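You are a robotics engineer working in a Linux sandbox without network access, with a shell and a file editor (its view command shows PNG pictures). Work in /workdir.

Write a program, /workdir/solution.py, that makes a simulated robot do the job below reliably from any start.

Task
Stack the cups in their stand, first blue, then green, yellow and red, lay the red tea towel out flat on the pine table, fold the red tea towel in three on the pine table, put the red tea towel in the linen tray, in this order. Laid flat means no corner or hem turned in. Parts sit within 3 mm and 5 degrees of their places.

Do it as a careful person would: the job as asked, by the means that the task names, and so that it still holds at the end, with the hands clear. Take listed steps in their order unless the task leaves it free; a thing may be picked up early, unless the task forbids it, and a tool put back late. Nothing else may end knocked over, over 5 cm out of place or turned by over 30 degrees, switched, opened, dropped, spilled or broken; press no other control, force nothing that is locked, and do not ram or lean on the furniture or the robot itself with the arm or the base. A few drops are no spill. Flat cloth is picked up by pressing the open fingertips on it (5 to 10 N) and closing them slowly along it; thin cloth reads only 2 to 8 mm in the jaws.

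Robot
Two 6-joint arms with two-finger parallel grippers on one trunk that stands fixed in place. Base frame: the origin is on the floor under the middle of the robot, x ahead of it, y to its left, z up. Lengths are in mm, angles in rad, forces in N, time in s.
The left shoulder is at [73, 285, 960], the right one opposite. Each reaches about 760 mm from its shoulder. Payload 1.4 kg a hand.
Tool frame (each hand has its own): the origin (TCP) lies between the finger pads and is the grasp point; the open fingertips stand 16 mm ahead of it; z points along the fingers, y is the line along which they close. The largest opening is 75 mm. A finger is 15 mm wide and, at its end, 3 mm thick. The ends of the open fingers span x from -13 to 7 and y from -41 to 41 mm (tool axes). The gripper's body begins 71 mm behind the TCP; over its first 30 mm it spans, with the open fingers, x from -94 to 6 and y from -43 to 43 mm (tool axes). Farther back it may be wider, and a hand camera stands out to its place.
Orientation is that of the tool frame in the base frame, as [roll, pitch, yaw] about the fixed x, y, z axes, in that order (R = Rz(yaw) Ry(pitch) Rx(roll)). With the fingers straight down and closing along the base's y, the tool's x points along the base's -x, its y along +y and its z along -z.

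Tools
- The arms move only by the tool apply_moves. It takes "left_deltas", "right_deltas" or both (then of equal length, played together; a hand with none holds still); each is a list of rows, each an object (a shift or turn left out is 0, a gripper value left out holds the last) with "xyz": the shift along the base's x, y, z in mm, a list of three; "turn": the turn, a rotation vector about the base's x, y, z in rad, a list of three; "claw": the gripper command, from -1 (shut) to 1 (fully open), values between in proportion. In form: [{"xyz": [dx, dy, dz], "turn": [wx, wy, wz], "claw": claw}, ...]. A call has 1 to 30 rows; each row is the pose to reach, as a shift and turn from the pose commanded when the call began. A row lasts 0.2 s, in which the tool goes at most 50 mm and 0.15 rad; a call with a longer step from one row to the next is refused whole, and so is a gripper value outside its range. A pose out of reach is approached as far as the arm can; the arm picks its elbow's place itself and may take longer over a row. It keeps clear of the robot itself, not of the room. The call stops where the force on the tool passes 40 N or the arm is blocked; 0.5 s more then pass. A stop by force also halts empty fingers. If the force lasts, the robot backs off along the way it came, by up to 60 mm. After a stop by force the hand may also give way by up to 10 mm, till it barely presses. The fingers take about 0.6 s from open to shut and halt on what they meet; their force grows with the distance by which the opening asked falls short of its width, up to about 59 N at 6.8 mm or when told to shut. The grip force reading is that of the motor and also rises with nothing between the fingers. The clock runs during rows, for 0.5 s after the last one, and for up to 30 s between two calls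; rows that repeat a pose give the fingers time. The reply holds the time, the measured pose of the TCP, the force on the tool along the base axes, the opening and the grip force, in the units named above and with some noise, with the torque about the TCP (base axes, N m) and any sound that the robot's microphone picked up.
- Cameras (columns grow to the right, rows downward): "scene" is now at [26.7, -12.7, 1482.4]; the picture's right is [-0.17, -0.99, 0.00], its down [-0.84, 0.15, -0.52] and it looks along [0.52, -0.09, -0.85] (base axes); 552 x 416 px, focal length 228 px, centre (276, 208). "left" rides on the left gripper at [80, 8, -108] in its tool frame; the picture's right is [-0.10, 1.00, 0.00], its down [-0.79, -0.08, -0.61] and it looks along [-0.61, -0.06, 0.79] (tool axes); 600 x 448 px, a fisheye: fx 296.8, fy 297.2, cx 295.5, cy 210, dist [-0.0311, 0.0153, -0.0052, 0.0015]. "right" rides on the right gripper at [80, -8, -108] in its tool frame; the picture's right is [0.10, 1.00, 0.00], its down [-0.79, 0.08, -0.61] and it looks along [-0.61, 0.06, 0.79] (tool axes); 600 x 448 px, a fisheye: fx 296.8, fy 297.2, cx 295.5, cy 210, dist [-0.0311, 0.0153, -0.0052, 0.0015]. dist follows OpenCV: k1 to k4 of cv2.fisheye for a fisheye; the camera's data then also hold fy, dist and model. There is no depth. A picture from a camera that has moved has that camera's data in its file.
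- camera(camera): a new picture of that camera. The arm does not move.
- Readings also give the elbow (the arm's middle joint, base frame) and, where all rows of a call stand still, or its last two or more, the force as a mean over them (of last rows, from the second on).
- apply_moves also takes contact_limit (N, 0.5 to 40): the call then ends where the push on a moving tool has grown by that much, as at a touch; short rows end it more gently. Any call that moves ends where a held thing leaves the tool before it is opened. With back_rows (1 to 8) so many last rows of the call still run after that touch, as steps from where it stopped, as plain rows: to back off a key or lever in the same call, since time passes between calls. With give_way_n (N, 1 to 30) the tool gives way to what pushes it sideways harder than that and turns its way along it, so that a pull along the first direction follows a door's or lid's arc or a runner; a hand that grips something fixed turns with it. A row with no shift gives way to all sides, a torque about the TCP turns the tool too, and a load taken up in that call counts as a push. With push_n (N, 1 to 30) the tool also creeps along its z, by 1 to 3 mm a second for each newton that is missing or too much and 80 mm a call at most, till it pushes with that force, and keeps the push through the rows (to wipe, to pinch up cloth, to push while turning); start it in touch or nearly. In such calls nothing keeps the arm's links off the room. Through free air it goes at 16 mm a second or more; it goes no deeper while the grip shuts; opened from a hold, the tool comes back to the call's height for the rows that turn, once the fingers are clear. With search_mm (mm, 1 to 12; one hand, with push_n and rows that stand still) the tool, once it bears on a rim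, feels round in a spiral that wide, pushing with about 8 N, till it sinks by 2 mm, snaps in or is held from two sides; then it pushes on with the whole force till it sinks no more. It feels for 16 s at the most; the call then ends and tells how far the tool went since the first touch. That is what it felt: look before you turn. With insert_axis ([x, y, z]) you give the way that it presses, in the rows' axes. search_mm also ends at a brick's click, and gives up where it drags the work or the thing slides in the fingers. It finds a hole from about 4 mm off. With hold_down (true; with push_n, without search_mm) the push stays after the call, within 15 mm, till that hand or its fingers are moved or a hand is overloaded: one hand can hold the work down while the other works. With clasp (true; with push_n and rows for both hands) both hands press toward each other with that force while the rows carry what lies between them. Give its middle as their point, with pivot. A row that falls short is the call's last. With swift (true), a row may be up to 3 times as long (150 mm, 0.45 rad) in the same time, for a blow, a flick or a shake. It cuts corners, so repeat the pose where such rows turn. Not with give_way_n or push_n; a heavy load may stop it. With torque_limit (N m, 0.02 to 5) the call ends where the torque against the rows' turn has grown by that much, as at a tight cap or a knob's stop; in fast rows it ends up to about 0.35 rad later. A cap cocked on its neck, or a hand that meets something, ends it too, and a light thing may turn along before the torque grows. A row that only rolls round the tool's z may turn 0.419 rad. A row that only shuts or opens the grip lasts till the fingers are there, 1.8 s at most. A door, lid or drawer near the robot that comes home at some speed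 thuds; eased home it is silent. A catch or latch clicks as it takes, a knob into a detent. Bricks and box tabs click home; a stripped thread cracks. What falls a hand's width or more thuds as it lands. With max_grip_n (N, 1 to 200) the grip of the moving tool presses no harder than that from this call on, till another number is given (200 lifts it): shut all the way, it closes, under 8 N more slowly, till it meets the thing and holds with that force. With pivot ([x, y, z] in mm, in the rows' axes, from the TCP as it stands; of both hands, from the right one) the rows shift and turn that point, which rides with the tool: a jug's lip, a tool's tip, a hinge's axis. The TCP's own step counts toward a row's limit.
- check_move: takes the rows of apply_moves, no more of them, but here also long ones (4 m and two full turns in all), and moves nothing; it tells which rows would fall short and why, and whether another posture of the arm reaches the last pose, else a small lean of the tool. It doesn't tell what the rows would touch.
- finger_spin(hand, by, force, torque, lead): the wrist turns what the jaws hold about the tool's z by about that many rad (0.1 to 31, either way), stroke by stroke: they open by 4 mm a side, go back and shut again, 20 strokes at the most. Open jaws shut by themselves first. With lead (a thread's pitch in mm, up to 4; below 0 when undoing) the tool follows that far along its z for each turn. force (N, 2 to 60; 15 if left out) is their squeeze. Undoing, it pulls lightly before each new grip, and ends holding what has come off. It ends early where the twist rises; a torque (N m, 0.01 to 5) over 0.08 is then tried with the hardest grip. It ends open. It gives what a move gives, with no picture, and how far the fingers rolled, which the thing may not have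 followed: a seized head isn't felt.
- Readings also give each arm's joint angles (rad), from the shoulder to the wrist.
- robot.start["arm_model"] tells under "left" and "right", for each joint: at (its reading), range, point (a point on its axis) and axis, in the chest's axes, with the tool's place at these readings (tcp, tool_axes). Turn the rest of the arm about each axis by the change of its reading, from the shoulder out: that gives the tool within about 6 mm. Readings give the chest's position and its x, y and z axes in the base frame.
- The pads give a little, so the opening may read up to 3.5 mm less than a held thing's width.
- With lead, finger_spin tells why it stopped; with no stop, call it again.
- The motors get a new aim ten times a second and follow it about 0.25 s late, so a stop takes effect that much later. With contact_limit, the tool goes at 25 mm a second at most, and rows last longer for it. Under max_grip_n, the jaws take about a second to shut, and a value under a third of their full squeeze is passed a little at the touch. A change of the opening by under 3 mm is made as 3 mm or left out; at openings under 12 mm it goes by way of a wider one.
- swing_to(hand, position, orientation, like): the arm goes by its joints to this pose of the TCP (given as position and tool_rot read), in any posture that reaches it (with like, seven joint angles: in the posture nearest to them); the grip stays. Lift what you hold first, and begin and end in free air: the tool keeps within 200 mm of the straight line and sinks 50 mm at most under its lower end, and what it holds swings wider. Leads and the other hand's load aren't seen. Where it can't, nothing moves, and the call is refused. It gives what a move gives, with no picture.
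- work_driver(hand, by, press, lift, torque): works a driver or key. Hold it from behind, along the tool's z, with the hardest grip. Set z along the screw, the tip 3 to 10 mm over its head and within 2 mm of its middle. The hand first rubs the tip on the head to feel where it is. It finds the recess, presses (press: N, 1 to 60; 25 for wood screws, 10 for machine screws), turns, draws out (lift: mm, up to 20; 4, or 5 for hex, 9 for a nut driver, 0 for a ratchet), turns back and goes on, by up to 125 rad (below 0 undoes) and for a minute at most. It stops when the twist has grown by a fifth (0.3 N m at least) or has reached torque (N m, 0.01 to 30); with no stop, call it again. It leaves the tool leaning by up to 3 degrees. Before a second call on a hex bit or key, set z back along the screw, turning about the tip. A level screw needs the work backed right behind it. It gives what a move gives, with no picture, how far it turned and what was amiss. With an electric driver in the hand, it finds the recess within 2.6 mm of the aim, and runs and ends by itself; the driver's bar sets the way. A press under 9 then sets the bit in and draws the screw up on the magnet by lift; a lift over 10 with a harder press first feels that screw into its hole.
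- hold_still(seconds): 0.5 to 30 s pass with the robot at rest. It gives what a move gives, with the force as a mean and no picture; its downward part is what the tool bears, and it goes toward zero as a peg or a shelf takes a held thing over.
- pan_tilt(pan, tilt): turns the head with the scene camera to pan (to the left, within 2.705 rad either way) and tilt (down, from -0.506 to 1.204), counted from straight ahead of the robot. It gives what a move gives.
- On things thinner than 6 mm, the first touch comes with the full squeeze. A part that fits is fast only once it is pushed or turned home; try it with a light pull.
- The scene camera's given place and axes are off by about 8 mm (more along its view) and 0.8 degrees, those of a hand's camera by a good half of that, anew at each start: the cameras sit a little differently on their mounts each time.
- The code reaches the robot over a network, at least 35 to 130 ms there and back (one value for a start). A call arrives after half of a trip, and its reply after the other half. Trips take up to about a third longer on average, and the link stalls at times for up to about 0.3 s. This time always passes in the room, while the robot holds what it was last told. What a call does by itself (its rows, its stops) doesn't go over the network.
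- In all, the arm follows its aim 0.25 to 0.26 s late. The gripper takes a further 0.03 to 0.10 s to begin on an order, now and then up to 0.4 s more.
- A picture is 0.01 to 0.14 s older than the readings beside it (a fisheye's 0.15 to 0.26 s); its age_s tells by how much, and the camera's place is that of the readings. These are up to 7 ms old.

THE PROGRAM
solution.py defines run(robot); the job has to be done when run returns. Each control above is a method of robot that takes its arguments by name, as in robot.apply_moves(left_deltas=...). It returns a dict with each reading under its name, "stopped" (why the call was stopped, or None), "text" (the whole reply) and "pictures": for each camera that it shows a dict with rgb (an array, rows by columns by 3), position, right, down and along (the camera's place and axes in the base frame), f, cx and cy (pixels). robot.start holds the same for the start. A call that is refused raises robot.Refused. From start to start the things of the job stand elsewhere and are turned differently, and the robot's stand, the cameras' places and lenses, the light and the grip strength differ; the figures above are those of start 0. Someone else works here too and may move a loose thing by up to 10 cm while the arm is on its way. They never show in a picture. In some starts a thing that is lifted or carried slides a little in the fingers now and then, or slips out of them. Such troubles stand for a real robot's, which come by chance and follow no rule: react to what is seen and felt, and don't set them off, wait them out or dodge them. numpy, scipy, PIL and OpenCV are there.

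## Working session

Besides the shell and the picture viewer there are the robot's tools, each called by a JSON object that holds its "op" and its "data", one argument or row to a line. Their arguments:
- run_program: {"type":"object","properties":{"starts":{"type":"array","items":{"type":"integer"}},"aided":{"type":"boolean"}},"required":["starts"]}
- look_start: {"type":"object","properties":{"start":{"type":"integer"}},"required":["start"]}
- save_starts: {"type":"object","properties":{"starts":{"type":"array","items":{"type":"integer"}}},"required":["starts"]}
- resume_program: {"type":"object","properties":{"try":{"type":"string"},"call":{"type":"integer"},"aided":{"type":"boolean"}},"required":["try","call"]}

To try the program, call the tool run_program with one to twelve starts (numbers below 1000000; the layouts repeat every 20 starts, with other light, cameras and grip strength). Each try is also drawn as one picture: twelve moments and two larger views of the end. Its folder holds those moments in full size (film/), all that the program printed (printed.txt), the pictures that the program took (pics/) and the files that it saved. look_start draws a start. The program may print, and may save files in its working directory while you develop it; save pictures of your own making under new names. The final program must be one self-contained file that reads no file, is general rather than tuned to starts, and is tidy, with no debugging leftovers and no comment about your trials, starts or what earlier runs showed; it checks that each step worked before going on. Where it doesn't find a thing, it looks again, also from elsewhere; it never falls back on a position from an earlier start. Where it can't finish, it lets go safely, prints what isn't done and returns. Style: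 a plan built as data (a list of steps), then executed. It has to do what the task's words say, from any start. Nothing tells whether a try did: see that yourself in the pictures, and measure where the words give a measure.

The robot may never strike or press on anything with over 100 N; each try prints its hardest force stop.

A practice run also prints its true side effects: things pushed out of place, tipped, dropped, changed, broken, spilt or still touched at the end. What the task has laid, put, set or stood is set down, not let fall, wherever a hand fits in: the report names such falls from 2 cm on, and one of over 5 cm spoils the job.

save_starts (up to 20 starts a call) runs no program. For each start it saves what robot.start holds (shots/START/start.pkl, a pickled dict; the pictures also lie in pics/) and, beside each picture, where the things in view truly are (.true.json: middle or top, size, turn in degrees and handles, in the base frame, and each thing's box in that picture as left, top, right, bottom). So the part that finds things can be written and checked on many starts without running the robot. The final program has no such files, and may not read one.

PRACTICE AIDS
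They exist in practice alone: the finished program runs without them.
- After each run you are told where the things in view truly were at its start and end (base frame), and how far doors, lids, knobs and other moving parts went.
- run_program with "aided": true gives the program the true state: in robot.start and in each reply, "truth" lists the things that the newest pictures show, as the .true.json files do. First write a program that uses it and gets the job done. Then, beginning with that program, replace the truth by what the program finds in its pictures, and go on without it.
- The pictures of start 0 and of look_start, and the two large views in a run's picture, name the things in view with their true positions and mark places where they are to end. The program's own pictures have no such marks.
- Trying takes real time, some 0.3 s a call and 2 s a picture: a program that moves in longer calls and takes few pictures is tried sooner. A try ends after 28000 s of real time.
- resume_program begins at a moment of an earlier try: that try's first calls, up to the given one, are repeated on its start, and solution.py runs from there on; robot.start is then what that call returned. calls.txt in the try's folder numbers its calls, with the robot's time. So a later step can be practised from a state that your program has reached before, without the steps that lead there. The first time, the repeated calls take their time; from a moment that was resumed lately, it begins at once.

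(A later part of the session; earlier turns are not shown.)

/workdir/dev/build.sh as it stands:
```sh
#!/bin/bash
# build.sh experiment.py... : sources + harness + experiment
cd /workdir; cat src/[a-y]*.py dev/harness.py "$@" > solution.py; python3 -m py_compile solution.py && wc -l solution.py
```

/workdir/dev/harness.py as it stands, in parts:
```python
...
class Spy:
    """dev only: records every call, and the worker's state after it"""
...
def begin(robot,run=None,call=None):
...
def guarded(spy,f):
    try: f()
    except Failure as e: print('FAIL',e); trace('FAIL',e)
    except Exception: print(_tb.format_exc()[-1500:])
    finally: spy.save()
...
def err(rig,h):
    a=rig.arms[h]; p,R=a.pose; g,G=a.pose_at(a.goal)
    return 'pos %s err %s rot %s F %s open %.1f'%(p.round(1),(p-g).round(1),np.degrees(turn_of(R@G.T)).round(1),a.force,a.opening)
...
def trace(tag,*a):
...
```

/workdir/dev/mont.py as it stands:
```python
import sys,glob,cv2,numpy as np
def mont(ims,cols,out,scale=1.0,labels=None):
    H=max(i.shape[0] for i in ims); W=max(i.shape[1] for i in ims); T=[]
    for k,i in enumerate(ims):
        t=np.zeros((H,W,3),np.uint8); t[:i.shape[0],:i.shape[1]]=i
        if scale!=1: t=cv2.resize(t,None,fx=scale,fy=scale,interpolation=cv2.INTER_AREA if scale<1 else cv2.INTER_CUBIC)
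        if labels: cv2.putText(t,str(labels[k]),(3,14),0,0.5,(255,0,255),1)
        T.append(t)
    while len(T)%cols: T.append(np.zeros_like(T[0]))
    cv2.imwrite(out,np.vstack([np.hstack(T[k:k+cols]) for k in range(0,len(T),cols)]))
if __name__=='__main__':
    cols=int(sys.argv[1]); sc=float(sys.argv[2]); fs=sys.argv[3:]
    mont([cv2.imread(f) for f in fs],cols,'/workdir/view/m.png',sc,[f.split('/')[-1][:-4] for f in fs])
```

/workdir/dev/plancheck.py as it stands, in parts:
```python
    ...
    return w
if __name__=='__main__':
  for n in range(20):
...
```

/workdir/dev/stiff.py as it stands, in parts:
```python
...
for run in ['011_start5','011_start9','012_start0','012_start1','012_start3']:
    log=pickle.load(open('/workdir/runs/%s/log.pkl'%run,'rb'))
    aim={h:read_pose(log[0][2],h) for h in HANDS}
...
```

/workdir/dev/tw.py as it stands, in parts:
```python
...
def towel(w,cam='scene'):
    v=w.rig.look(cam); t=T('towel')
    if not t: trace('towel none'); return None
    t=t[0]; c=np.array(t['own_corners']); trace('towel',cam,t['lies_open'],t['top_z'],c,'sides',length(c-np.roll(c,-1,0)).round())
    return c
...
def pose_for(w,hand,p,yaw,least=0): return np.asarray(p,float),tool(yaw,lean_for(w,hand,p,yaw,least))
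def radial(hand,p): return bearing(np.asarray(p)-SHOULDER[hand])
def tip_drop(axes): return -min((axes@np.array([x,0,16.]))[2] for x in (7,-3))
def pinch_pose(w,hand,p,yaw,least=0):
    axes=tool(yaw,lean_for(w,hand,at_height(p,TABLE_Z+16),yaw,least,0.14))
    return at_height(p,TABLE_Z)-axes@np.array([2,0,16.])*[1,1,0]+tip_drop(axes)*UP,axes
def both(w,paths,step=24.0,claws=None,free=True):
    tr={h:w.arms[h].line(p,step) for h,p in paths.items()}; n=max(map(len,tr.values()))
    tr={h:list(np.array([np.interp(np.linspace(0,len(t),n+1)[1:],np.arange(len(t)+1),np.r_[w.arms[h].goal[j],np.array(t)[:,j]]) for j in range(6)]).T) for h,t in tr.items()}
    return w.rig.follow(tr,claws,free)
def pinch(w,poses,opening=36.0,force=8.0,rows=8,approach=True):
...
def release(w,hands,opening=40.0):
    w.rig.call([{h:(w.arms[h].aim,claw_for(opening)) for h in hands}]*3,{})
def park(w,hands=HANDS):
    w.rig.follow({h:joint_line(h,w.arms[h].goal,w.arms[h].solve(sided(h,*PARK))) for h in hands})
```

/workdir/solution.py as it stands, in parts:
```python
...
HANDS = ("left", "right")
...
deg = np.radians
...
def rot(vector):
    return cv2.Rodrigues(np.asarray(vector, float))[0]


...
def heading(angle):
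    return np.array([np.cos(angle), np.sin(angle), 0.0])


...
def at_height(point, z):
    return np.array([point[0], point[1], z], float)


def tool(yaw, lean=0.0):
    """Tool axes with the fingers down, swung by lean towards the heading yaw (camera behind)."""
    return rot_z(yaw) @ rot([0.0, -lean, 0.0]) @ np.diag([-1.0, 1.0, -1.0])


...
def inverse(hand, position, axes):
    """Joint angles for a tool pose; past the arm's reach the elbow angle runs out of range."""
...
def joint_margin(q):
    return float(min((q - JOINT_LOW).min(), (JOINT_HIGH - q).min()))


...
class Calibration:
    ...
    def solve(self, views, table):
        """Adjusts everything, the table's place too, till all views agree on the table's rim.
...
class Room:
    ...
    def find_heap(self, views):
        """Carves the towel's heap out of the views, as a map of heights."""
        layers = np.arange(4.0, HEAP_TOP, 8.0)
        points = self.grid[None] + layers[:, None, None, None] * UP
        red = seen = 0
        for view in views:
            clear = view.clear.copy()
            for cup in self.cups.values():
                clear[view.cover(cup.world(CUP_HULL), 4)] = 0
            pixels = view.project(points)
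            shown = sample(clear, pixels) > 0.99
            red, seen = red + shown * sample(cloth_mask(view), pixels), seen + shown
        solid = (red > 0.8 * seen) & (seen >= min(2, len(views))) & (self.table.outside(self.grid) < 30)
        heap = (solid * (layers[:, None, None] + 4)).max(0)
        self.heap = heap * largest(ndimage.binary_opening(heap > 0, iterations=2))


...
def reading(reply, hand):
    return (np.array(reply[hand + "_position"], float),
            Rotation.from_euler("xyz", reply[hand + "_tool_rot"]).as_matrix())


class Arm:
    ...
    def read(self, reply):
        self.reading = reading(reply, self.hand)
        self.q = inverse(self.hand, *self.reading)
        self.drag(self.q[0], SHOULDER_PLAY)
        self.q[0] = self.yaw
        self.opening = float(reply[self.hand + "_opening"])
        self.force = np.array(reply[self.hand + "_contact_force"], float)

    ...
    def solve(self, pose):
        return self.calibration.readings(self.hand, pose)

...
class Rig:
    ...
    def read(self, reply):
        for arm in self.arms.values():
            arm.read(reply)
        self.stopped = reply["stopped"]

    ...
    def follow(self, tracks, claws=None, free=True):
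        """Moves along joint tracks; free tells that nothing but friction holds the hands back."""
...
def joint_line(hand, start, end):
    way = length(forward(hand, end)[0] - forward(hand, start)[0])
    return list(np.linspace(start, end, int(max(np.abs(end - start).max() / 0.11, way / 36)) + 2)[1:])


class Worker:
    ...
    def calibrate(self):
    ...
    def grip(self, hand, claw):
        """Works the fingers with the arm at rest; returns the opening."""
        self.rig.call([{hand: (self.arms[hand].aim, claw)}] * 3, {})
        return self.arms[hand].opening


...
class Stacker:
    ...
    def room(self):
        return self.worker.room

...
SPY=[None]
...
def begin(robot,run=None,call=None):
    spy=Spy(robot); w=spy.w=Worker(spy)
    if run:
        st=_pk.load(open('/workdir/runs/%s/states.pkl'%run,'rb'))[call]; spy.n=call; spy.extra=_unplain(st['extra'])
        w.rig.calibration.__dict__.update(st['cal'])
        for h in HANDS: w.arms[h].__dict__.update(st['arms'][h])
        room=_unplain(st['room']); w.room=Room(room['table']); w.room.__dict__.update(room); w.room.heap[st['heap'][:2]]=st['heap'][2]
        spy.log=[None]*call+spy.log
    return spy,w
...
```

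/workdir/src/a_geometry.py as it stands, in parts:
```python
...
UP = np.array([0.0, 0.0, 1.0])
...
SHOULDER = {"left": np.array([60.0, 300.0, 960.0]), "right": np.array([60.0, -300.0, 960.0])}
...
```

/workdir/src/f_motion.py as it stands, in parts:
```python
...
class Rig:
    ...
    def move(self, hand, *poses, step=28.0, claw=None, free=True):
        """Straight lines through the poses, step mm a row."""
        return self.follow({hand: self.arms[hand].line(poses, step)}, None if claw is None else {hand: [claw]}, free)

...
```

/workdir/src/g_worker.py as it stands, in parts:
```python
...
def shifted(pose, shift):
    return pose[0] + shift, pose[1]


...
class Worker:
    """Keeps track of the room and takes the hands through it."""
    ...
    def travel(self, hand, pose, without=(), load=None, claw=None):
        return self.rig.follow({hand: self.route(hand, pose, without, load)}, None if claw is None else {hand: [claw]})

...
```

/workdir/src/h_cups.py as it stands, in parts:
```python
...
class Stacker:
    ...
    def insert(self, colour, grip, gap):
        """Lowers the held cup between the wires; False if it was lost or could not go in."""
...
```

View /workdir/view/m.png

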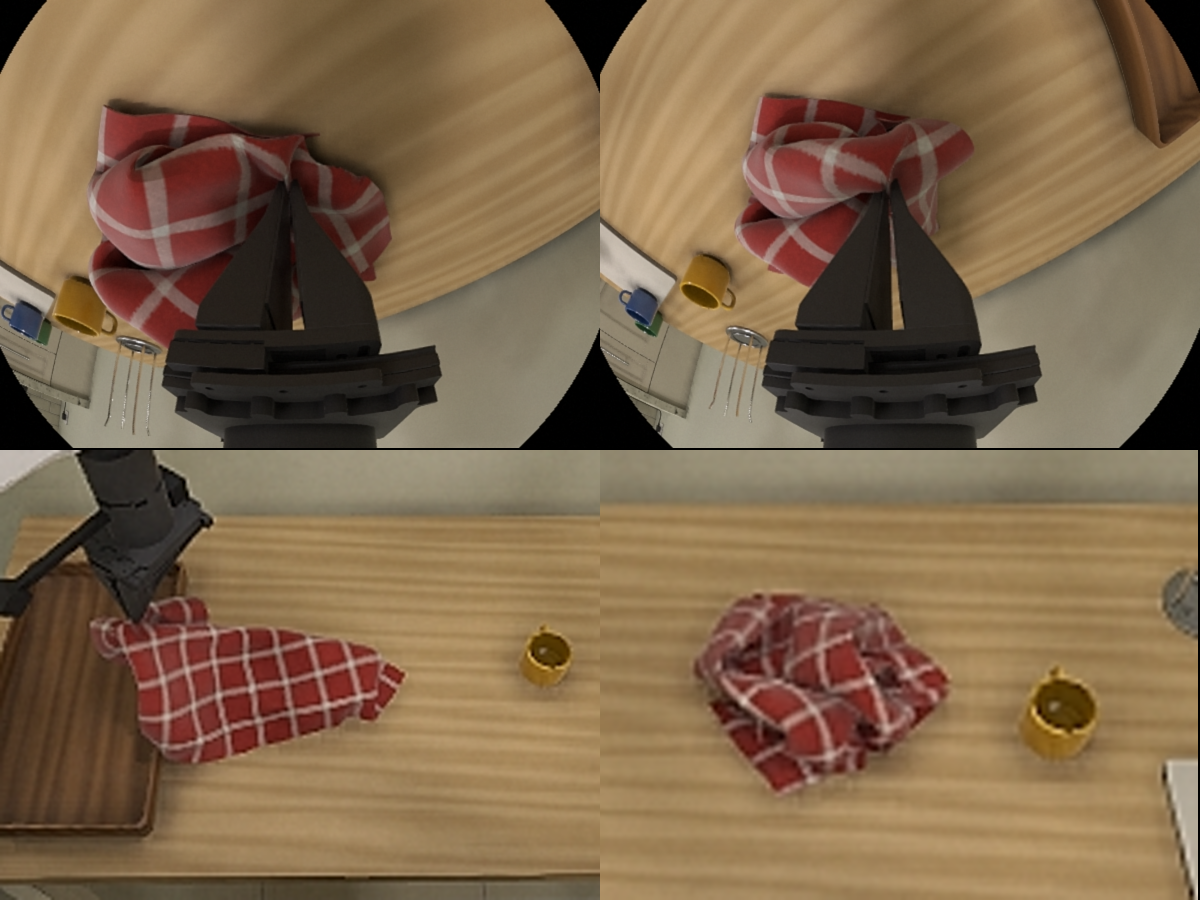

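```bash
cd /workdir; sed -i 's/^def tip_drop(axes): return /def tip_drop(axes): return 5.0/' dev/tw.py; grep -n tip_drop dev/tw.py | head -2; cat > dev/e5.py <<'E'
def run(robot):
    spy,w=begin(robot,'013_start12',45)
    def f():
        rig=w.rig; c=towel(w)
        p=c[1]+[-4,16,0]; yaw=radial('right',p)
        pose=pinch_pose(w,'right',p,yaw); w.travel('right',shifted(pose,100*UP),claw=0.0); towel(w,'right'); pinch(w,{'right':pose}); towel(w,'right')
        yl=radial('left',(490,10,0))
        both(w,{'right':[pose_for(w,'right',(420,-100,1000),yaw)],'left':[pose_for(w,'left',(420,150,900),yl)]}); towel(w)
        release(w,['left'],75); park(w,['left']); 
        rig.move('right',pose_for(w,'right',(420,60,1290),yaw)); c=towel(w); trace('up',err(rig,'right'))
        rig.move('right',pose_for(w,'right',(420,100,1220),yaw),pose_for(w,'right',(420,-30,1080),yaw),pose_for(w,'right',(420,-160,950),yaw),step=20); c=towel(w)
        k=np.argmax(c[:,1]); p=c[k]+[0,-16,0]; yl=radial('left',p)
        pose=pinch_pose(w,'left',p,yl); w.travel('left',shifted(pose,100*UP),claw=0.0); towel(w,'left'); pinch(w,{'left':pose}); towel(w,'left')
        both(w,{'right':[pose_for(w,'right',(450,-210,1050),yaw)],'left':[pose_for(w,'left',(450,190,1050),yl)]}); towel(w)
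        both(w,{'right':[pose_for(w,'right',(450,-230,1050),yaw)],'left':[pose_for(w,'left',(450,210,1050),yl)]}); towel(w); trace('F',err(rig,'left'),err(rig,'right'))
    guarded(spy,f)
E
dev/build.sh dev/tw.py dev/e5.py
```

```text
15:def tip_drop(axes): return 5.0-min((axes@np.array([x,0,16.]))[2] for x in (7,-3))
18:    return at_height(p,TABLE_Z)-axes@np.array([2,0,16.])*[1,1,0]+tip_drop(axes)*UP,axes
1658 solution.py
```

{"op": "resume_program", "data": {
  "try": "013_start12",
  "call": 45,
  "aided": true
}}

```text
start 12: the program ran to its end; ended at 136 s after 25 calls; force stops 0; side effects: tea towel is still touched; picture: runs/014_start12/film.png
truly, at the start (base frame, mm): wire cup stand middle [591.0, -405.0, 815.0], turned -130.0 degrees; stacking cup middle [394.0, -458.0, 771.0], turned 178.0 degrees; stacking cup middle [433.0, -557.0, 763.0], turned -59.0 degrees; stacking cup middle [471.0, -247.0, 763.0], turned -6.0 degrees; stacking cup middle [268.0, -424.0, 771.0], turned -37.0 degrees; red tea towel middle [498.0, -63.0, 760.0], its own corners [[489.0, 31.0, 746.0], [443.0, -110.0, 742.0], [501.0, -166.0, 755.0], [566.0, -4.0, 741.0]], 22% lying open; pine table top [464.0, -70.0, 740.0], turned -90.0 degrees; linen tray top [430.0, 295.0, 746.0], turned -90.0 degrees; draining board middle [344.0, -425.0, 744.0], turned -90.0 degrees; linen tray middle [430.0, 295.0, 757.0], turned -90.0 degrees
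truly, at the end (base frame, mm): wire cup stand middle [591.0, -405.0, 815.0], turned -130.0 degrees; stacking cup middle [394.0, -458.0, 771.0], turned 178.0 degrees; stacking cup middle [433.0, -557.0, 763.0], turned -59.0 degrees; stacking cup middle [471.0, -247.0, 763.0], turned -6.0 degrees; stacking cup middle [268.0, -424.0, 771.0], turned -37.0 degrees; red tea towel middle [464.0, 16.0, 983.0], its own corners [[441.0, 81.0, 804.0], [503.0, -181.0, 957.0], [501.0, -68.0, 894.0], [444.0, 206.0, 954.0]], 19% lying open; pine table top [464.0, -70.0, 740.0], turned -90.0 degrees; linen tray top [430.0, 295.0, 746.0], turned -90.0 degrees; linen tray middle [430.0, 295.0, 757.0], turned -90.0 degrees; draining board middle [344.0, -425.0, 744.0], turned -90.0 degrees
```

```bash
cd /workdir; cat runs/014_start12/trace.txt; cat > dev/pics.py <<'E'
# pics.py run cols scale [first last] : montage of the program's pictures (scene ones cropped and enlarged)
import sys,glob,cv2
sys.path.insert(0,'/workdir/dev')
from mont import mont
run=sys.argv[1]; cols=int(sys.argv[2]); sc=float(sys.argv[3]); fs=sorted(glob.glob('/workdir/runs/%s*/pics/*.png'%run))
if len(sys.argv)>4: fs=fs[int(sys.argv[4]):int(sys.argv[5]) if len(sys.argv)>5 and sys.argv[5]!='-' else None]
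if len(sys.argv)>6: fs=[f for f in fs if sys.argv[6] in f]
ims=[]
for f in fs:
    im=cv2.imread(f)
    if 'scene' in f: im=cv2.resize(im[60:284,126:426],None,fx=2,fy=2,interpolation=cv2.INTER_CUBIC)
    ims.append(im)
mont(ims,cols,'/workdir/view/m.png',sc,[f.split('/')[-1][:-4] for f in fs]); print(len(fs))
E
python3 dev/pics.py 014 3 0.8 -10
```

```text
46 0s towel scene 0.25 919.0 [[392. 177. 741.] [453. -81. 744.] [461.  56. 741.] [450. 193. 823.]] sides [265. 137. 160. 102.]
48 86s towel right 0.25 919.0 [[392. 178. 741.] [453. -81. 744.] [461.  56. 741.] [449. 192. 822.]] sides [266. 137. 159. 100.]
51 98s pinch right pos [448.2 -59.3 765. ] err [-2.5  4.6  4. ] rot [ 0.9  1.  -0.5] F [ 1.   2.4 11.3] open 2.9
52 98s towel right 0.25 918.0 [[392. 178. 741.] [461. -80. 744.] [462.  57. 742.] [448. 193. 821.]] sides [267. 137. 158.  99.]
54 102s towel scene 0.2 988.0 [[ 386.  151.  741.] [ 472. -118.  908.] [ 430. -128.  816.] [ 449.  143.  793.]] sides [328. 102. 273.  82.]
58 110s towel scene 0.12 1301.0 [[ 439.  112.  926.] [ 474.   54. 1223.] [ 474.   53. 1151.] [ 398.  103.  896.]] sides [305.  72. 271.  52.]
58 110s up pos [ 421.4   60.6 1280.2] err [ 1.4  0.6 -9.8] rot [-1.2  1.5  0. ] F [-1.2 -3.1 -4.3] open 0.2
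60 116s towel scene 0.23 941.0 [[ 461.   30.  742.] [ 467. -167.  846.] [ 443. -163.  759.] [ 439.   70.  741.]] sides [223.  90. 234.  46.]
62 120s towel left 0.23 940.0 [[ 461.   30.  742.] [ 468. -169.  847.] [ 450. -169.  759.] [ 439.   70.  741.]] sides [225.  90. 240.  46.]
65 131s pinch left pos [442.6  55.5 762.2] err [2.  2.6 1.2] rot [ 0.9 -0.  -0.5] F [ 1.4 -1.1 11.3] open 1.9
66 131s towel left 0.2 940.0 [[ 458.   34.  742.] [ 466. -171.  845.] [ 451. -181.  761.] [ 439.   69.  741.]] sides [230.  86. 251.  40.]
68 135s towel scene 0.19 1052.0 [[ 446.   92.  793.] [ 517. -162.  960.] [ 508.  -67.  886.] [ 444.  198.  950.]] sides [312. 121. 280. 189.]
70 136s towel scene 0.19 1055.0 [[ 442.   81.  804.] [ 502. -179.  957.] [ 502.  -68.  894.] [ 444.  206.  954.]] sides [308. 128. 286. 195.]
70 136s F pos [ 453.6  171.7 1053.9] err [  3.6 -38.3   3.9] rot [-8.1 -1.2 -3.3] F [  3.2 -12.1   2.5] open 1.9 pos [ 448.8 -192.5 1052.8] err [-1.2 37.5  2.8] rot [ 7.3 -0.1  4.1] F [ 5.2 10.9  1.8] open 0.2
10
```

View /workdir/view/m.png

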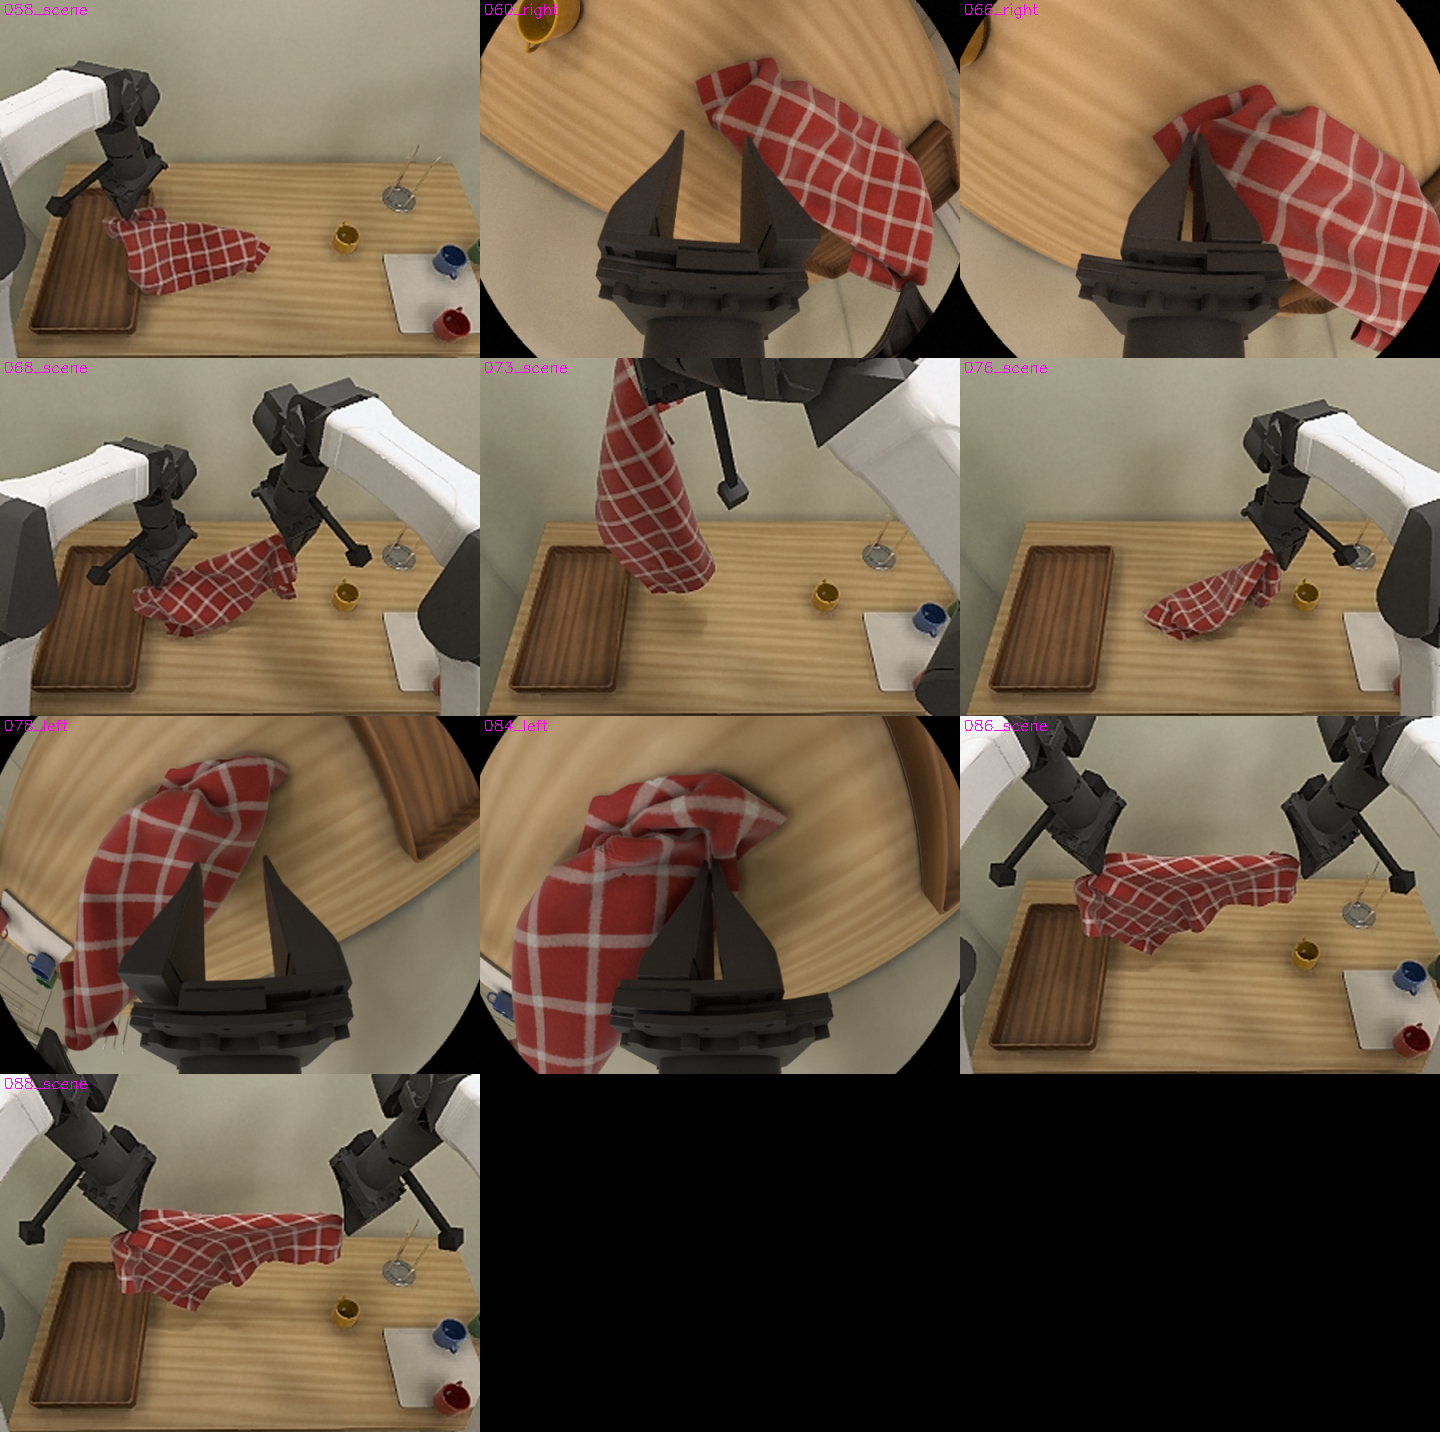

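```bash
cd /workdir; cat > dev/fake.py <<'E'
# fake.py : runs solution.py on perfect arms, to catch reach errors and bugs. usage: fake.py run call
import sys,os,pickle,numpy as np
from scipy.spatial.transform import Rotation as Ro
sys.path.insert(0,'/workdir'); os.makedirs('/tmp/fake',exist_ok=True); os.chdir('/tmp/fake')
import solution as S
class Fake:
    class Refused(Exception): pass
    def __init__(s,run,call,corners=None):
        log=pickle.load(open('/workdir/runs/%s/log.pkl'%run,'rb')); s.last=dict(log[call][2]); s.start=s.last; s.t=0
        s.pics={n:p for e in log if e for n,p in e[2].get('pictures',{}).items()}
        st=pickle.load(open('/workdir/runs/%s/states.pkl'%run,'rb'))[call]; s.aim={h:st['arms'][h]['aim'] for h in S.HANDS}; s.corners=corners; s.claw={h:1 for h in S.HANDS}
    def reply(s,pics={}):
        r=dict(s.last); r.update(stopped=None,pictures=pics,clock=s.t)
        for h,(p,R) in s.aim.items(): r[h+'_position']=p.tolist(); r[h+'_tool_rot']=Ro.from_matrix(R).as_euler('xyz').tolist(); r[h+'_opening']=max(2,37.5*(1+s.claw[h]))
        r['truth']=[dict(name='towel',lies_open=0,top_z=0,own_corners=s.corners(s))]
        return r
    def apply_moves(s,**kw):
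        for h in S.HANDS:
            rows=kw.get(h+'_deltas')
            if not rows: continue
            p,R=s.aim[h]; worst=9
            for row in rows:
                pose=(p+row['xyz'],S.rot(row['turn'])@R); worst=min(worst,S.joint_margin(S.inverse(h,*pose))); s.claw[h]=row.get('claw',s.claw[h])
            if worst<0.02: print('  margin',S.SPY[0].n,h,round(worst,3),pose[0].round(),S.inverse(h,*pose))
            s.aim[h]=pose; n=len(rows)
        s.t+=0.2*n+0.6; return s.reply()
    def camera(s,camera): return s.reply({camera:s.pics[camera]})
    def hold_still(s,seconds): s.t+=seconds; return s.reply()
    def pan_tilt(s,**k): return s.reply()
    def swing_to(s,**k): return s.reply()
def corners(s):
    h=max(S.HANDS,key=lambda h:s.aim[h][0][2]); p=s.aim[h][0]
    if p[2]>1250: return [list(p+d) for d in ([10,0,-470],[0,30,-400],[0,0,-20],[30,0,-250])]
    return [[520,-100,741],[520,60,741],[330,-200,741],[330,200,741]]
if __name__=='__main__':
    S.run(Fake(sys.argv[1],int(sys.argv[2]),corners)); print(open('trace.txt').read()[-int(sys.argv[3]) if len(sys.argv)>3 else -300:])
E
cat >> dev/tw.py <<'E'
OTHER={'left':'right','right':'left'}; SIDE={'left':1,'right':-1}
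def wait(w,s): w.rig.read(w.rig.robot.hold_still(seconds=s))
def air(w,hand,p,least=0,yaw=None): return pose_for(w,hand,p,radial(hand,p) if yaw is None else yaw,least)
def catch_tip(w,hand,depth=16.0):
    """the hand takes the lowest corner of the hanging towel"""
    rig=w.rig; wait(w,2); c=towel(w); tip=c[c[:,2].argmin()]; yaw=radial(hand,tip)
    back=-heading(yaw)
    rig.follow({hand:joint_line(hand,w.arms[hand].goal,w.arms[hand].solve((tip+130*back+10*UP,tool(yaw,deg(65)))))},{hand:[1.0]})
    c=towel(w,hand); tip=c[c[:,2].argmin()]
    pose=(tip+depth*UP,tool(yaw,deg(88)))
    rig.move(hand,shifted(pose,80*back),pose,step=16); towel(w,hand)
    w.grip(hand,-1.0); trace('caught',err(rig,hand)); towel(w,hand)
E
cat > dev/e6.py <<'E'
FAKE=len(_sys.argv)>1 and 'fake' in _sys.argv[0]
def run(robot):
    spy,w=begin(robot,'013_start12',27) if FAKE else begin(robot)
    def f():
        if not FAKE: w.calibrate()
        rig=w.rig; c=towel(w); ty=w.room.table.centre[1]
        p=c.mean(0); p=at_height(p,0)+[-20,25,0]; yaw=radial('left',p)
        pose=pinch_pose(w,'left',p,yaw); w.travel('left',shifted(pose,100*UP),claw=0.3); pinch(w,{'left':pose},50,approach=False)
        rig.move('left',shifted(pose,120*UP),air(w,'left',(420,p[1],1100)),air(w,'left',(400,0,1330)))
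        catch_tip(w,'right')
        both(w,{'right':[air(w,'right',(400,-80,1050),70),air(w,'right',(400,-100,1230))],'left':[air(w,'left',(400,100,1280)),air(w,'left',(400,100,1230))]}); towel(w)
        release(w,['left'],75); park(w,['left']); rig.move('right',air(w,'right',(400,0,1400)))
        catch_tip(w,'left')
        both(w,{'left':[air(w,'left',(400,130,1020),70),air(w,'left',(480,ty+60+200,1100))],'right':[air(w,'right',(400,-130,1300)),air(w,'right',(480,ty+60-200,1100))]}); towel(w)
        for half in (215,230,245):
            both(w,{h:[air(w,h,(480,ty+60+SIDE[h]*half,1100))] for h in HANDS},free=False); trace('F',half,err(rig,'left'),err(rig,'right'))
        towel(w)
    guarded(spy,f)
E
dev/build.sh dev/tw.py dev/e6.py; python3 dev/fake.py 013_start12 27 2500
```

```text
1672 solution.pyTraceback (most recent call last):
  File "/workdir/dev/fake.py", line 36, in <module>
    S.run(Fake(sys.argv[1],int(sys.argv[2]),corners)); print(open('trace.txt').read()[-int(sys.argv[3]) if len(sys.argv)>3 else -300:])
    ~~~~~^^^^^^^^^^^^^^^^^^^^^^^^^^^^^^^^^^^^^^^^^^^^
  File "/workdir/solution.py", line 1657, in run
    spy,w=begin(robot,'013_start12',27) if FAKE else begin(robot)
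          ~~~~~^^^^^^^^^^^^^^^^^^^^^^^^
  File "/workdir/solution.py", line 1576, in begin
    spy=Spy(robot); w=spy.w=Worker(spy)
                            ~~~~~~^^^^^
  File "/workdir/solution.py", line 1183, in __init__
    self.rig = Rig(robot)
               ~~~^^^^^^^
  File "/workdir/solution.py", line 1065, in __init__
    self.arms = {hand: Arm(hand, robot.start, self.calibration) for hand in HANDS}
                       ~~~^^^^^^^^^^^^^^^^^^^^^^^^^^^^^^^^^^^^^
  File "/workdir/solution.py", line 994, in __init__
    self.aim = reading(reply, hand)
               ~~~~~~~^^^^^^^^^^^^^
  File "/workdir/solution.py", line 985, in reading
    return (np.array(reply[hand + "_position"], float),
                     ~~~~~^^^^^^^^^^^^^^^^^^^^
KeyError: 'left_position'
```

```bash
cd /workdir; python3 - <<'E'
s=open('dev/harness.py').read()
s=s.replace("""    spy=Spy(robot); w=spy.w=Worker(spy)
""","""    spy=Spy(robot)
    if run: spy.start=_pk.load(open('/workdir/runs/013_start12/log.pkl','rb'))[0][2] if 'left_position' not in robot.start else robot.start
    w=spy.w=Worker(spy)
""")
open('dev/harness.py','w').write(s)
E
dev/build.sh dev/tw.py dev/e6.py; python3 dev/fake.py 013_start12 27 3500 | cut -c1-200
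```

```text
1674 solution.py
Traceback (most recent call last):
  File "/workdir/solution.py", line 1587, in guarded
    try: f()
         ~^^
  File "/workdir/solution.py", line 1664, in f
    pose=pinch_pose(w,'left',p,yaw); w.travel('left',shifted(pose,100*UP),claw=0.3); pinch(w,{'left':pose},50,approach=False)
                                     ~~~~~~~~^^^^^^^^^^^^^^^^^^^^^^^^^^^^^^^^^^^^^^
  File "/workdir/solution.py", line 1245, in travel
    return self.rig.follow({hand: self.route(hand, pose, without, load)}, None if claw is None else {hand: [claw]})
           ~~~~~~~~~~~~~~~^^^^^^^^^^^^^^^^^^^^^^^^^^^^^^^^^^^^^^^^^^^^^^^^^^^^^^^^^^^^^^^^^^^^^^^^^^^^^^^^^^^^^^^^^
  File "/workdir/solution.py", line 1132, in follow
    done = self.send({hand: aims for hand, (aims, _) in planned.items()}, claws)
  File "/workdir/solution.py", line 1091, in send
    if not self.call(rows[first:first + CALL_ROWS], options):
           ~~~~~~~~~^^^^^^^^^^^^^^^^^^^^^^^^^^^^^^^^^^^^^^^^
  File "/workdir/solution.py", line 1104, in call
    self.read(self.robot.apply_moves(**deltas, **options))
    ~~~~~~~~~^^^^^^^^^^^^^^^^^^^^^^^^^^^^^^^^^^^^^^^^^^^^^
  File "/workdir/solution.py", line 1070, in read
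    arm.read(reply)
    ~~~~~~~~^^^^^^^
  File "/workdir/solution.py", line 1011, in read
    self.force = np.array(reply[self.hand + "_contact_force"], float)
                          ~~~~~^^^^^^^^^^^^^^^^^^^^^^^^^^^^^^
KeyError: 'left_contact_force'

28 0s towel scene 0 0 [[ 520 -100  741] [ 520   60  741] [ 330 -200  741] [ 330  200  741]] sides [160. 322. 400. 355.]
```

```bash
cd /workdir; sed -i "s/s.last=dict(log\[call\]\[2\]);/s.last=dict([e for e in log[:call+1] if e and 'left_position' in e[2]][-1][2]);/" dev/fake.py; python3 dev/fake.py 013_start12 27 3500 | cut -c1-200
```

```text
  margin 37 right 0.004 [399.   5. 868.] [ 0.73  0.6   2.58 -1.53 -0.   -0.  ]
  margin 39 right 0.004 [399.   5. 868.] [ 0.73  0.6   2.58 -1.53 -0.   -0.  ]
  margin 50 left 0.004 [406.  -1. 933.] [-0.72  0.37  2.59 -1.39  0.03 -0.09]
28 0s towel scene 0 0 [[ 520 -100  741] [ 520   60  741] [ 330 -200  741] [ 330  200  741]] sides [160. 322. 400. 355.]
31 11s pinch left pos [401.2  17.9 739.1] err [ -5.3   4.2 -21.9] rot [ 1.2  1.  -0.4] F [1.3 1.  1.2] open 2.0
34 19s towel scene 0 0 [[ 394.2    3.4  873.3] [ 384.2   33.4  943.3] [ 384.2    3.4 1323.3] [ 414.2    3.4 1093.3]] sides [ 77. 381. 232. 221.]
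36 23s towel right 0 0 [[ 394.2    3.4  873.3] [ 384.2   33.4  943.3] [ 384.2    3.4 1323.3] [ 414.2    3.4 1093.3]] sides [ 77. 381. 232. 221.]
38 26s towel right 0 0 [[ 394.2    3.4  873.3] [ 384.2   33.4  943.3] [ 384.2    3.4 1323.3] [ 414.2    3.4 1093.3]] sides [ 77. 381. 232. 221.]
39 28s caught pos [395.    3.8 880.3] err [ 0.8  0.4 -9. ] rot [-1.1  1.2 -0. ] F [ 1.4 -1.2  1.4] open 2.0
40 28s towel right 0 0 [[ 394.2    3.4  873.3] [ 384.2   33.4  943.3] [ 384.2    3.4 1323.3] [ 414.2    3.4 1093.3]] sides [ 77. 381. 232. 221.]
42 32s towel scene 0 0 [[ 520 -100  741] [ 520   60  741] [ 330 -200  741] [ 330  200  741]] sides [160. 322. 400. 355.]
47 41s towel scene 0 0 [[ 410.9    2.8  915.7] [ 400.9   32.8  985.7] [ 400.9    2.8 1365.7] [ 430.9    2.8 1135.7]] sides [ 77. 381. 232. 221.]
49 44s towel left 0 0 [[ 410.9    2.8  915.7] [ 400.9   32.8  985.7] [ 400.9    2.8 1365.7] [ 430.9    2.8 1135.7]] sides [ 77. 381. 232. 221.]
51 47s towel left 0 0 [[ 410.9    2.8  915.7] [ 400.9   32.8  985.7] [ 400.9    2.8 1365.7] [ 430.9    2.8 1135.7]] sides [ 77. 381. 232. 221.]
52 49s caught pos [412.1   1.3 929. ] err [ 1.2 -1.4 -2.7] rot [ 0.4  0.2 -0.2] F [1.3 1.  1.2] open 2.0
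53 49s towel left 0 0 [[ 410.9    2.8  915.7] [ 400.9   32.8  985.7] [ 400.9    2.8 1365.7] [ 430.9    2.8 1135.7]] sides [ 77. 381. 232. 221.]
55 53s towel scene 0 0 [[ 520 -100  741] [ 520   60  741] [ 330 -200  741] [ 330  200  741]] sides [160. 322. 400. 355.]
56 54s F 215 pos [ 479.5  205.6 1101.6] err [-0.5 -0.6  1.6] rot [-0.3 -0.4 -0.1] F [1.3 1.  1.2] open 2.0 pos [ 479.7 -223.4 1100.4] err [-0.2  0.4  0.4] rot [ 0.1 -0.   0.3] F [ 1.4 -1.2  1.4] open 
57 55s F 230 pos [ 479.6  221.4 1101.5] err [-0.4  0.2  1.5] rot [-0.  -0.4  0. ] F [1.3 1.  1.2] open 2.0 pos [ 479.5 -239.1 1102.2] err [-0.5 -0.2  2.2] rot [ 0.  -0.5 -0.1] F [ 1.4 -1.2  1.4] open 
58 56s F 245 pos [ 477.8  235.8 1101. ] err [-2.2 -0.4  1. ] rot [-0.2  0.  -0.1] F [1.3 1.  1.2] open 2.0 pos [ 477.8 -253.4 1101.7] err [-2.2  0.4  1.7] rot [ 0.2 -0.1  0.1] F [ 1.4 -1.2  1.4] open 
59 56s towel scene 0 0 [[ 520 -100  741] [ 520   60  741] [ 330 -200  741] [ 330  200  741]] sides [160. 322. 400. 355.]
```

```bash
cd /workdir; sed -i 's/(400,0,1330)/(450,0,1370)/; s/(400,0,1400)/(450,0,1400)/; s/(400,-80,1050),70/(430,-80,1050),70/; s/(400,130,1020),70/(430,130,1020),70/' dev/e6.py; dev/build.sh dev/tw.py dev/e6.py; python3 dev/fake.py 013_start12 27 3500 | grep -v towel | cut -c1-200; python3 - <<'E'
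import sys; sys.path.insert(0,'/workdir/dev')
from load import *
for z in (900,1000,1100,1200,1300,1400,1450):
    print(z,[ (r,[l for l in range(0,130,5) if joint_margin(inverse('left',SHOULDER['left']*[1,1,0]+[r,0,z],tool(0,deg(l))))>0.08][::1000]+[l for l in range(0,130,5) if joint_margin(inverse('left',SHOULDER['left']*[1,1,0]+[r,0,z],tool(0,deg(l))))>0.08][-1:]) for r in (300,400,450,500,550,600,650,700)])
for z in (760,800,850):
    print(z,[ (r,[l for l in range(-30,130,5) if joint_margin(inverse('left',SHOULDER['left']*[1,1,0]+[r,0,z],tool(0,deg(l))))>0.08][::1000]+[l for l in range(-30,130,5) if joint_margin(inverse('left',SHOULDER['left']*[1,1,0]+[r,0,z],tool(0,deg(l))))>0.08][-1:]) for r in (200,300,400,450,500,550,600,650,700)])
E
```

```text
1674 solution.py
31 11s pinch left pos [401.2  17.9 739.1] err [ -5.3   4.2 -21.9] rot [ 1.2  1.  -0.4] F [1.3 1.  1.2] open 2.0
39 27s caught pos [445.3   8.7 926.5] err [ 1.8  1.1 -4.8] rot [-0.4  0.5 -0. ] F [ 1.4 -1.2  1.4] open 2.0
52 48s caught pos [461.2   1.6 932.8] err [ 1.5 -0.9 -2.9] rot [ 0.4  0.2 -0.1] F [1.3 1.  1.2] open 2.0
56 54s F 215 pos [ 479.5  205.6 1101.6] err [-0.5 -0.6  1.6] rot [-0.3 -0.4 -0.1] F [1.3 1.  1.2] open 2.0 pos [ 479.6 -223.4 1099.9] err [-0.4  0.4 -0.1] rot [0.1 0.1 0.3] F [ 1.4 -1.2  1.4] open 2.0
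57 55s F 230 pos [ 479.6  221.4 1101.5] err [-0.4  0.3  1.5] rot [-0.  -0.4  0. ] F [1.3 1.  1.2] open 2.0 pos [ 479.3 -239.1 1101.6] err [-0.7 -0.3  1.6] rot [ 0.  -0.4 -0.1] F [ 1.4 -1.2  1.4] open 
58 56s F 245 pos [ 477.8  235.8 1101. ] err [-2.2 -0.4  1. ] rot [-0.2  0.  -0.1] F [1.3 1.  1.2] open 2.0 pos [ 477.6 -253.4 1101.1] err [-2.4  0.4  1.1] rot [0.2 0.  0.1] F [ 1.4 -1.2  1.4] open 2.0

900 [(300, [0, 65]), (400, [0, 80]), (450, [5, 85]), (500, [15, 90]), (550, [25, 90]), (600, [35, 95]), (650, [45, 105]), (700, [60, 115])]
1000 [(300, [0, 85]), (400, [10, 95]), (450, [15, 100]), (500, [25, 100]), (550, [35, 105]), (600, [45, 105]), (650, [55, 115]), (700, [70, 120])]
1100 [(300, [25, 110]), (400, [25, 110]), (450, [30, 110]), (500, [40, 110]), (550, [50, 115]), (600, [60, 120]), (650, [70, 125]), (700, [80, 125])]
1200 [(300, [45, 125]), (400, [45, 125]), (450, [50, 125]), (500, [60, 125]), (550, [65, 125]), (600, [75, 125]), (650, [85, 125]), (700, [95, 125])]
1300 [(300, [65, 125]), (400, [70, 125]), (450, [75, 125]), (500, [80, 125]), (550, [85, 125]), (600, [95, 125]), (650, [105, 125]), (700, [])]
1400 [(300, [85, 125]), (400, [90, 125]), (450, [95, 125]), (500, [100, 125]), (550, [105, 125]), (600, [115, 125]), (650, []), (700, [])]
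1450 [(300, [100, 125]), (400, [100, 125]), (450, [105, 125]), (500, [110, 125]), (550, [120, 125]), (600, []), (650, []), (700, [])]
760 [(200, [-30, 25]), (300, [-30, 55]), (400, [-15, 65]), (450, [-5, 70]), (500, [5, 75]), (550, [20, 80]), (600, [30, 90]), (650, [40, 95]), (700, [55, 110])]
800 [(200, [-30, 30]), (300, [-30, 55]), (400, [-15, 70]), (450, [-5, 75]), (500, [5, 80]), (550, [20, 85]), (600, [30, 90]), (650, [45, 100]), (700, [55, 120])]
850 [(200, [-30, 40]), (300, [-25, 60]), (400, [-10, 75]), (450, [0, 80]), (500, [10, 85]), (550, [20, 90]), (600, [35, 95]), (650, [45, 100]), (700, [60, 115])]
```

{"op": "run_program", "data": {
  "starts": [12,15,13],
  "aided": true
}}

```text
start 12: the program ran to its end; ended at 106 s after 63 calls; force stops 4, the hardest at 50 N; side effects: none; picture: runs/015_start12/film.png
truly, at the start (base frame, mm): wire cup stand middle [591.0, -405.0, 815.0], turned -130.0 degrees; stacking cup middle [394.0, -458.0, 771.0], turned 178.0 degrees; stacking cup middle [433.0, -557.0, 763.0], turned -59.0 degrees; stacking cup middle [471.0, -247.0, 763.0], turned -6.0 degrees; stacking cup middle [268.0, -424.0, 771.0], turned -37.0 degrees; red tea towel middle [498.0, -63.0, 760.0], its own corners [[489.0, 31.0, 746.0], [443.0, -110.0, 742.0], [501.0, -166.0, 755.0], [566.0, -4.0, 741.0]], 22% lying open; pine table top [464.0, -70.0, 740.0], turned -90.0 degrees; linen tray top [430.0, 295.0, 746.0], turned -90.0 degrees; draining board middle [344.0, -425.0, 744.0], turned -90.0 degrees; linen tray middle [430.0, 295.0, 757.0], turned -90.0 degrees
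truly, at the end (base frame, mm): wire cup stand middle [591.0, -405.0, 815.0], turned -130.0 degrees; stacking cup middle [394.0, -458.0, 771.0], turned 178.0 degrees; stacking cup middle [433.0, -557.0, 763.0], turned -59.0 degrees; stacking cup middle [471.0, -247.0, 763.0], turned -6.0 degrees; stacking cup middle [268.0, -424.0, 771.0], turned -37.0 degrees; red tea towel middle [498.0, -51.0, 755.0], its own corners [[485.0, 46.0, 741.0], [427.0, -79.0, 742.0], [470.0, -131.0, 759.0], [569.0, -7.0, 741.0]], 22% lying open; pine table top [464.0, -70.0, 740.0], turned -90.0 degrees; linen tray top [430.0, 245.0, 746.0], turned -91.0 degrees; linen tray middle [430.0, 245.0, 757.0], turned -91.0 degrees; draining board middle [344.0, -425.0, 744.0], turned -90.0 degrees
truly, parts that move: door lever turns from 0 (shut) to 40 (open) degrees: -0 at the start, -0 to -0 on the way, -0 at the end

start 15: the program ran to its end; ended at 108 s after 63 calls; force stops 4, the hardest at 58 N; side effects: none; picture: runs/015_start15/film.png
truly, at the start (base frame, mm): wire cup stand middle [598.0, -401.0, 815.0], turned 129.0 degrees; stacking cup middle [402.0, -449.0, 771.0], turned -156.0 degrees; stacking cup middle [271.0, -555.0, 766.0], turned -144.0 degrees; stacking cup middle [466.0, -239.0, 763.0], turned 6.0 degrees; stacking cup middle [329.0, -239.0, 763.0], turned -136.0 degrees; red tea towel middle [452.0, -44.0, 760.0], its own corners [[437.0, 51.0, 741.0], [412.0, -96.0, 741.0], [447.0, -139.0, 749.0], [540.0, 33.0, 741.0]], 22% lying open; pine table top [464.0, -70.0, 740.0], turned -90.0 degrees; linen tray top [430.0, 295.0, 746.0], turned -90.0 degrees; draining board middle [350.0, -434.0, 744.0], turned -89.0 degrees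; linen tray middle [430.0, 295.0, 757.0], turned -90.0 degrees
truly, at the end (base frame, mm): wire cup stand middle [598.0, -401.0, 815.0], turned 129.0 degrees; stacking cup middle [402.0, -449.0, 771.0], turned -156.0 degrees; stacking cup middle [493.0, -121.0, 761.0], turned -22.0 degrees; stacking cup middle [332.0, -245.0, 763.0], turned -166.0 degrees; red tea towel middle [463.0, -31.0, 757.0], its own corners [[454.0, 56.0, 741.0], [418.0, -85.0, 741.0], [486.0, -115.0, 774.0], [483.0, -1.0, 741.0]], 21% lying open; pine table top [464.0, -70.0, 740.0], turned -90.0 degrees; linen tray top [438.0, 269.0, 746.0], turned -91.0 degrees; linen tray middle [438.0, 269.0, 757.0], turned -91.0 degrees; draining board middle [350.0, -434.0, 744.0], turned -89.0 degrees
truly, parts that move: door lever turns from 0 (shut) to 40 (open) degrees: -0 at the start, -0 to -0 on the way, -0 at the end

start 13: the program ran to its end; ended at 114 s after 58 calls; force stops 0; side effects: tea towel is still touched; picture: runs/015_start13/film.png
truly, at the start (base frame, mm): wire cup stand middle [613.0, -238.0, 815.0], turned 66.0 degrees; stacking cup middle [478.0, -339.0, 771.0], turned -104.0 degrees; stacking cup middle [368.0, -303.0, 771.0], turned 18.0 degrees; stacking cup middle [442.0, -195.0, 763.0], turned 138.0 degrees; stacking cup middle [388.0, -487.0, 767.0], turned -165.0 degrees; red tea towel middle [517.0, 10.0, 759.0], its own corners [[528.0, 118.0, 741.0], [457.0, -12.0, 742.0], [483.0, -83.0, 755.0], [610.0, 30.0, 741.0]], 20% lying open; linen tray top [530.0, 345.0, 746.0], turned -90.0 degrees; draining board middle [445.0, -375.0, 744.0], turned -90.0 degrees
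truly, at the end (base frame, mm): wire cup stand middle [613.0, -238.0, 815.0], turned 66.0 degrees; stacking cup middle [478.0, -339.0, 771.0], turned -104.0 degrees; stacking cup middle [368.0, -303.0, 771.0], turned 18.0 degrees; stacking cup middle [442.0, -195.0, 763.0], turned 138.0 degrees; stacking cup middle [388.0, -487.0, 767.0], turned -165.0 degrees; red tea towel middle [514.0, 33.0, 1045.0], its own corners [[477.0, 277.0, 1073.0], [513.0, -62.0, 919.0], [468.0, -200.0, 1097.0], [517.0, 116.0, 868.0]], 12% lying open; pine table top [564.0, -20.0, 740.0], turned -90.0 degrees; linen tray top [530.0, 345.0, 746.0], turned -90.0 degrees; linen tray middle [530.0, 345.0, 757.0], turned -90.0 degrees; draining board middle [445.0, -375.0, 744.0], turned -90.0 degrees
truly, parts that move: door lever turns from 0 (shut) to 40 (open) degrees: -0 at the start, -0 to -0 on the way, -0 at the end; door turns from 0 (shut) to 100 (open) degrees: 0 at the start, 0 to 0 on the way, 0 at the end
```

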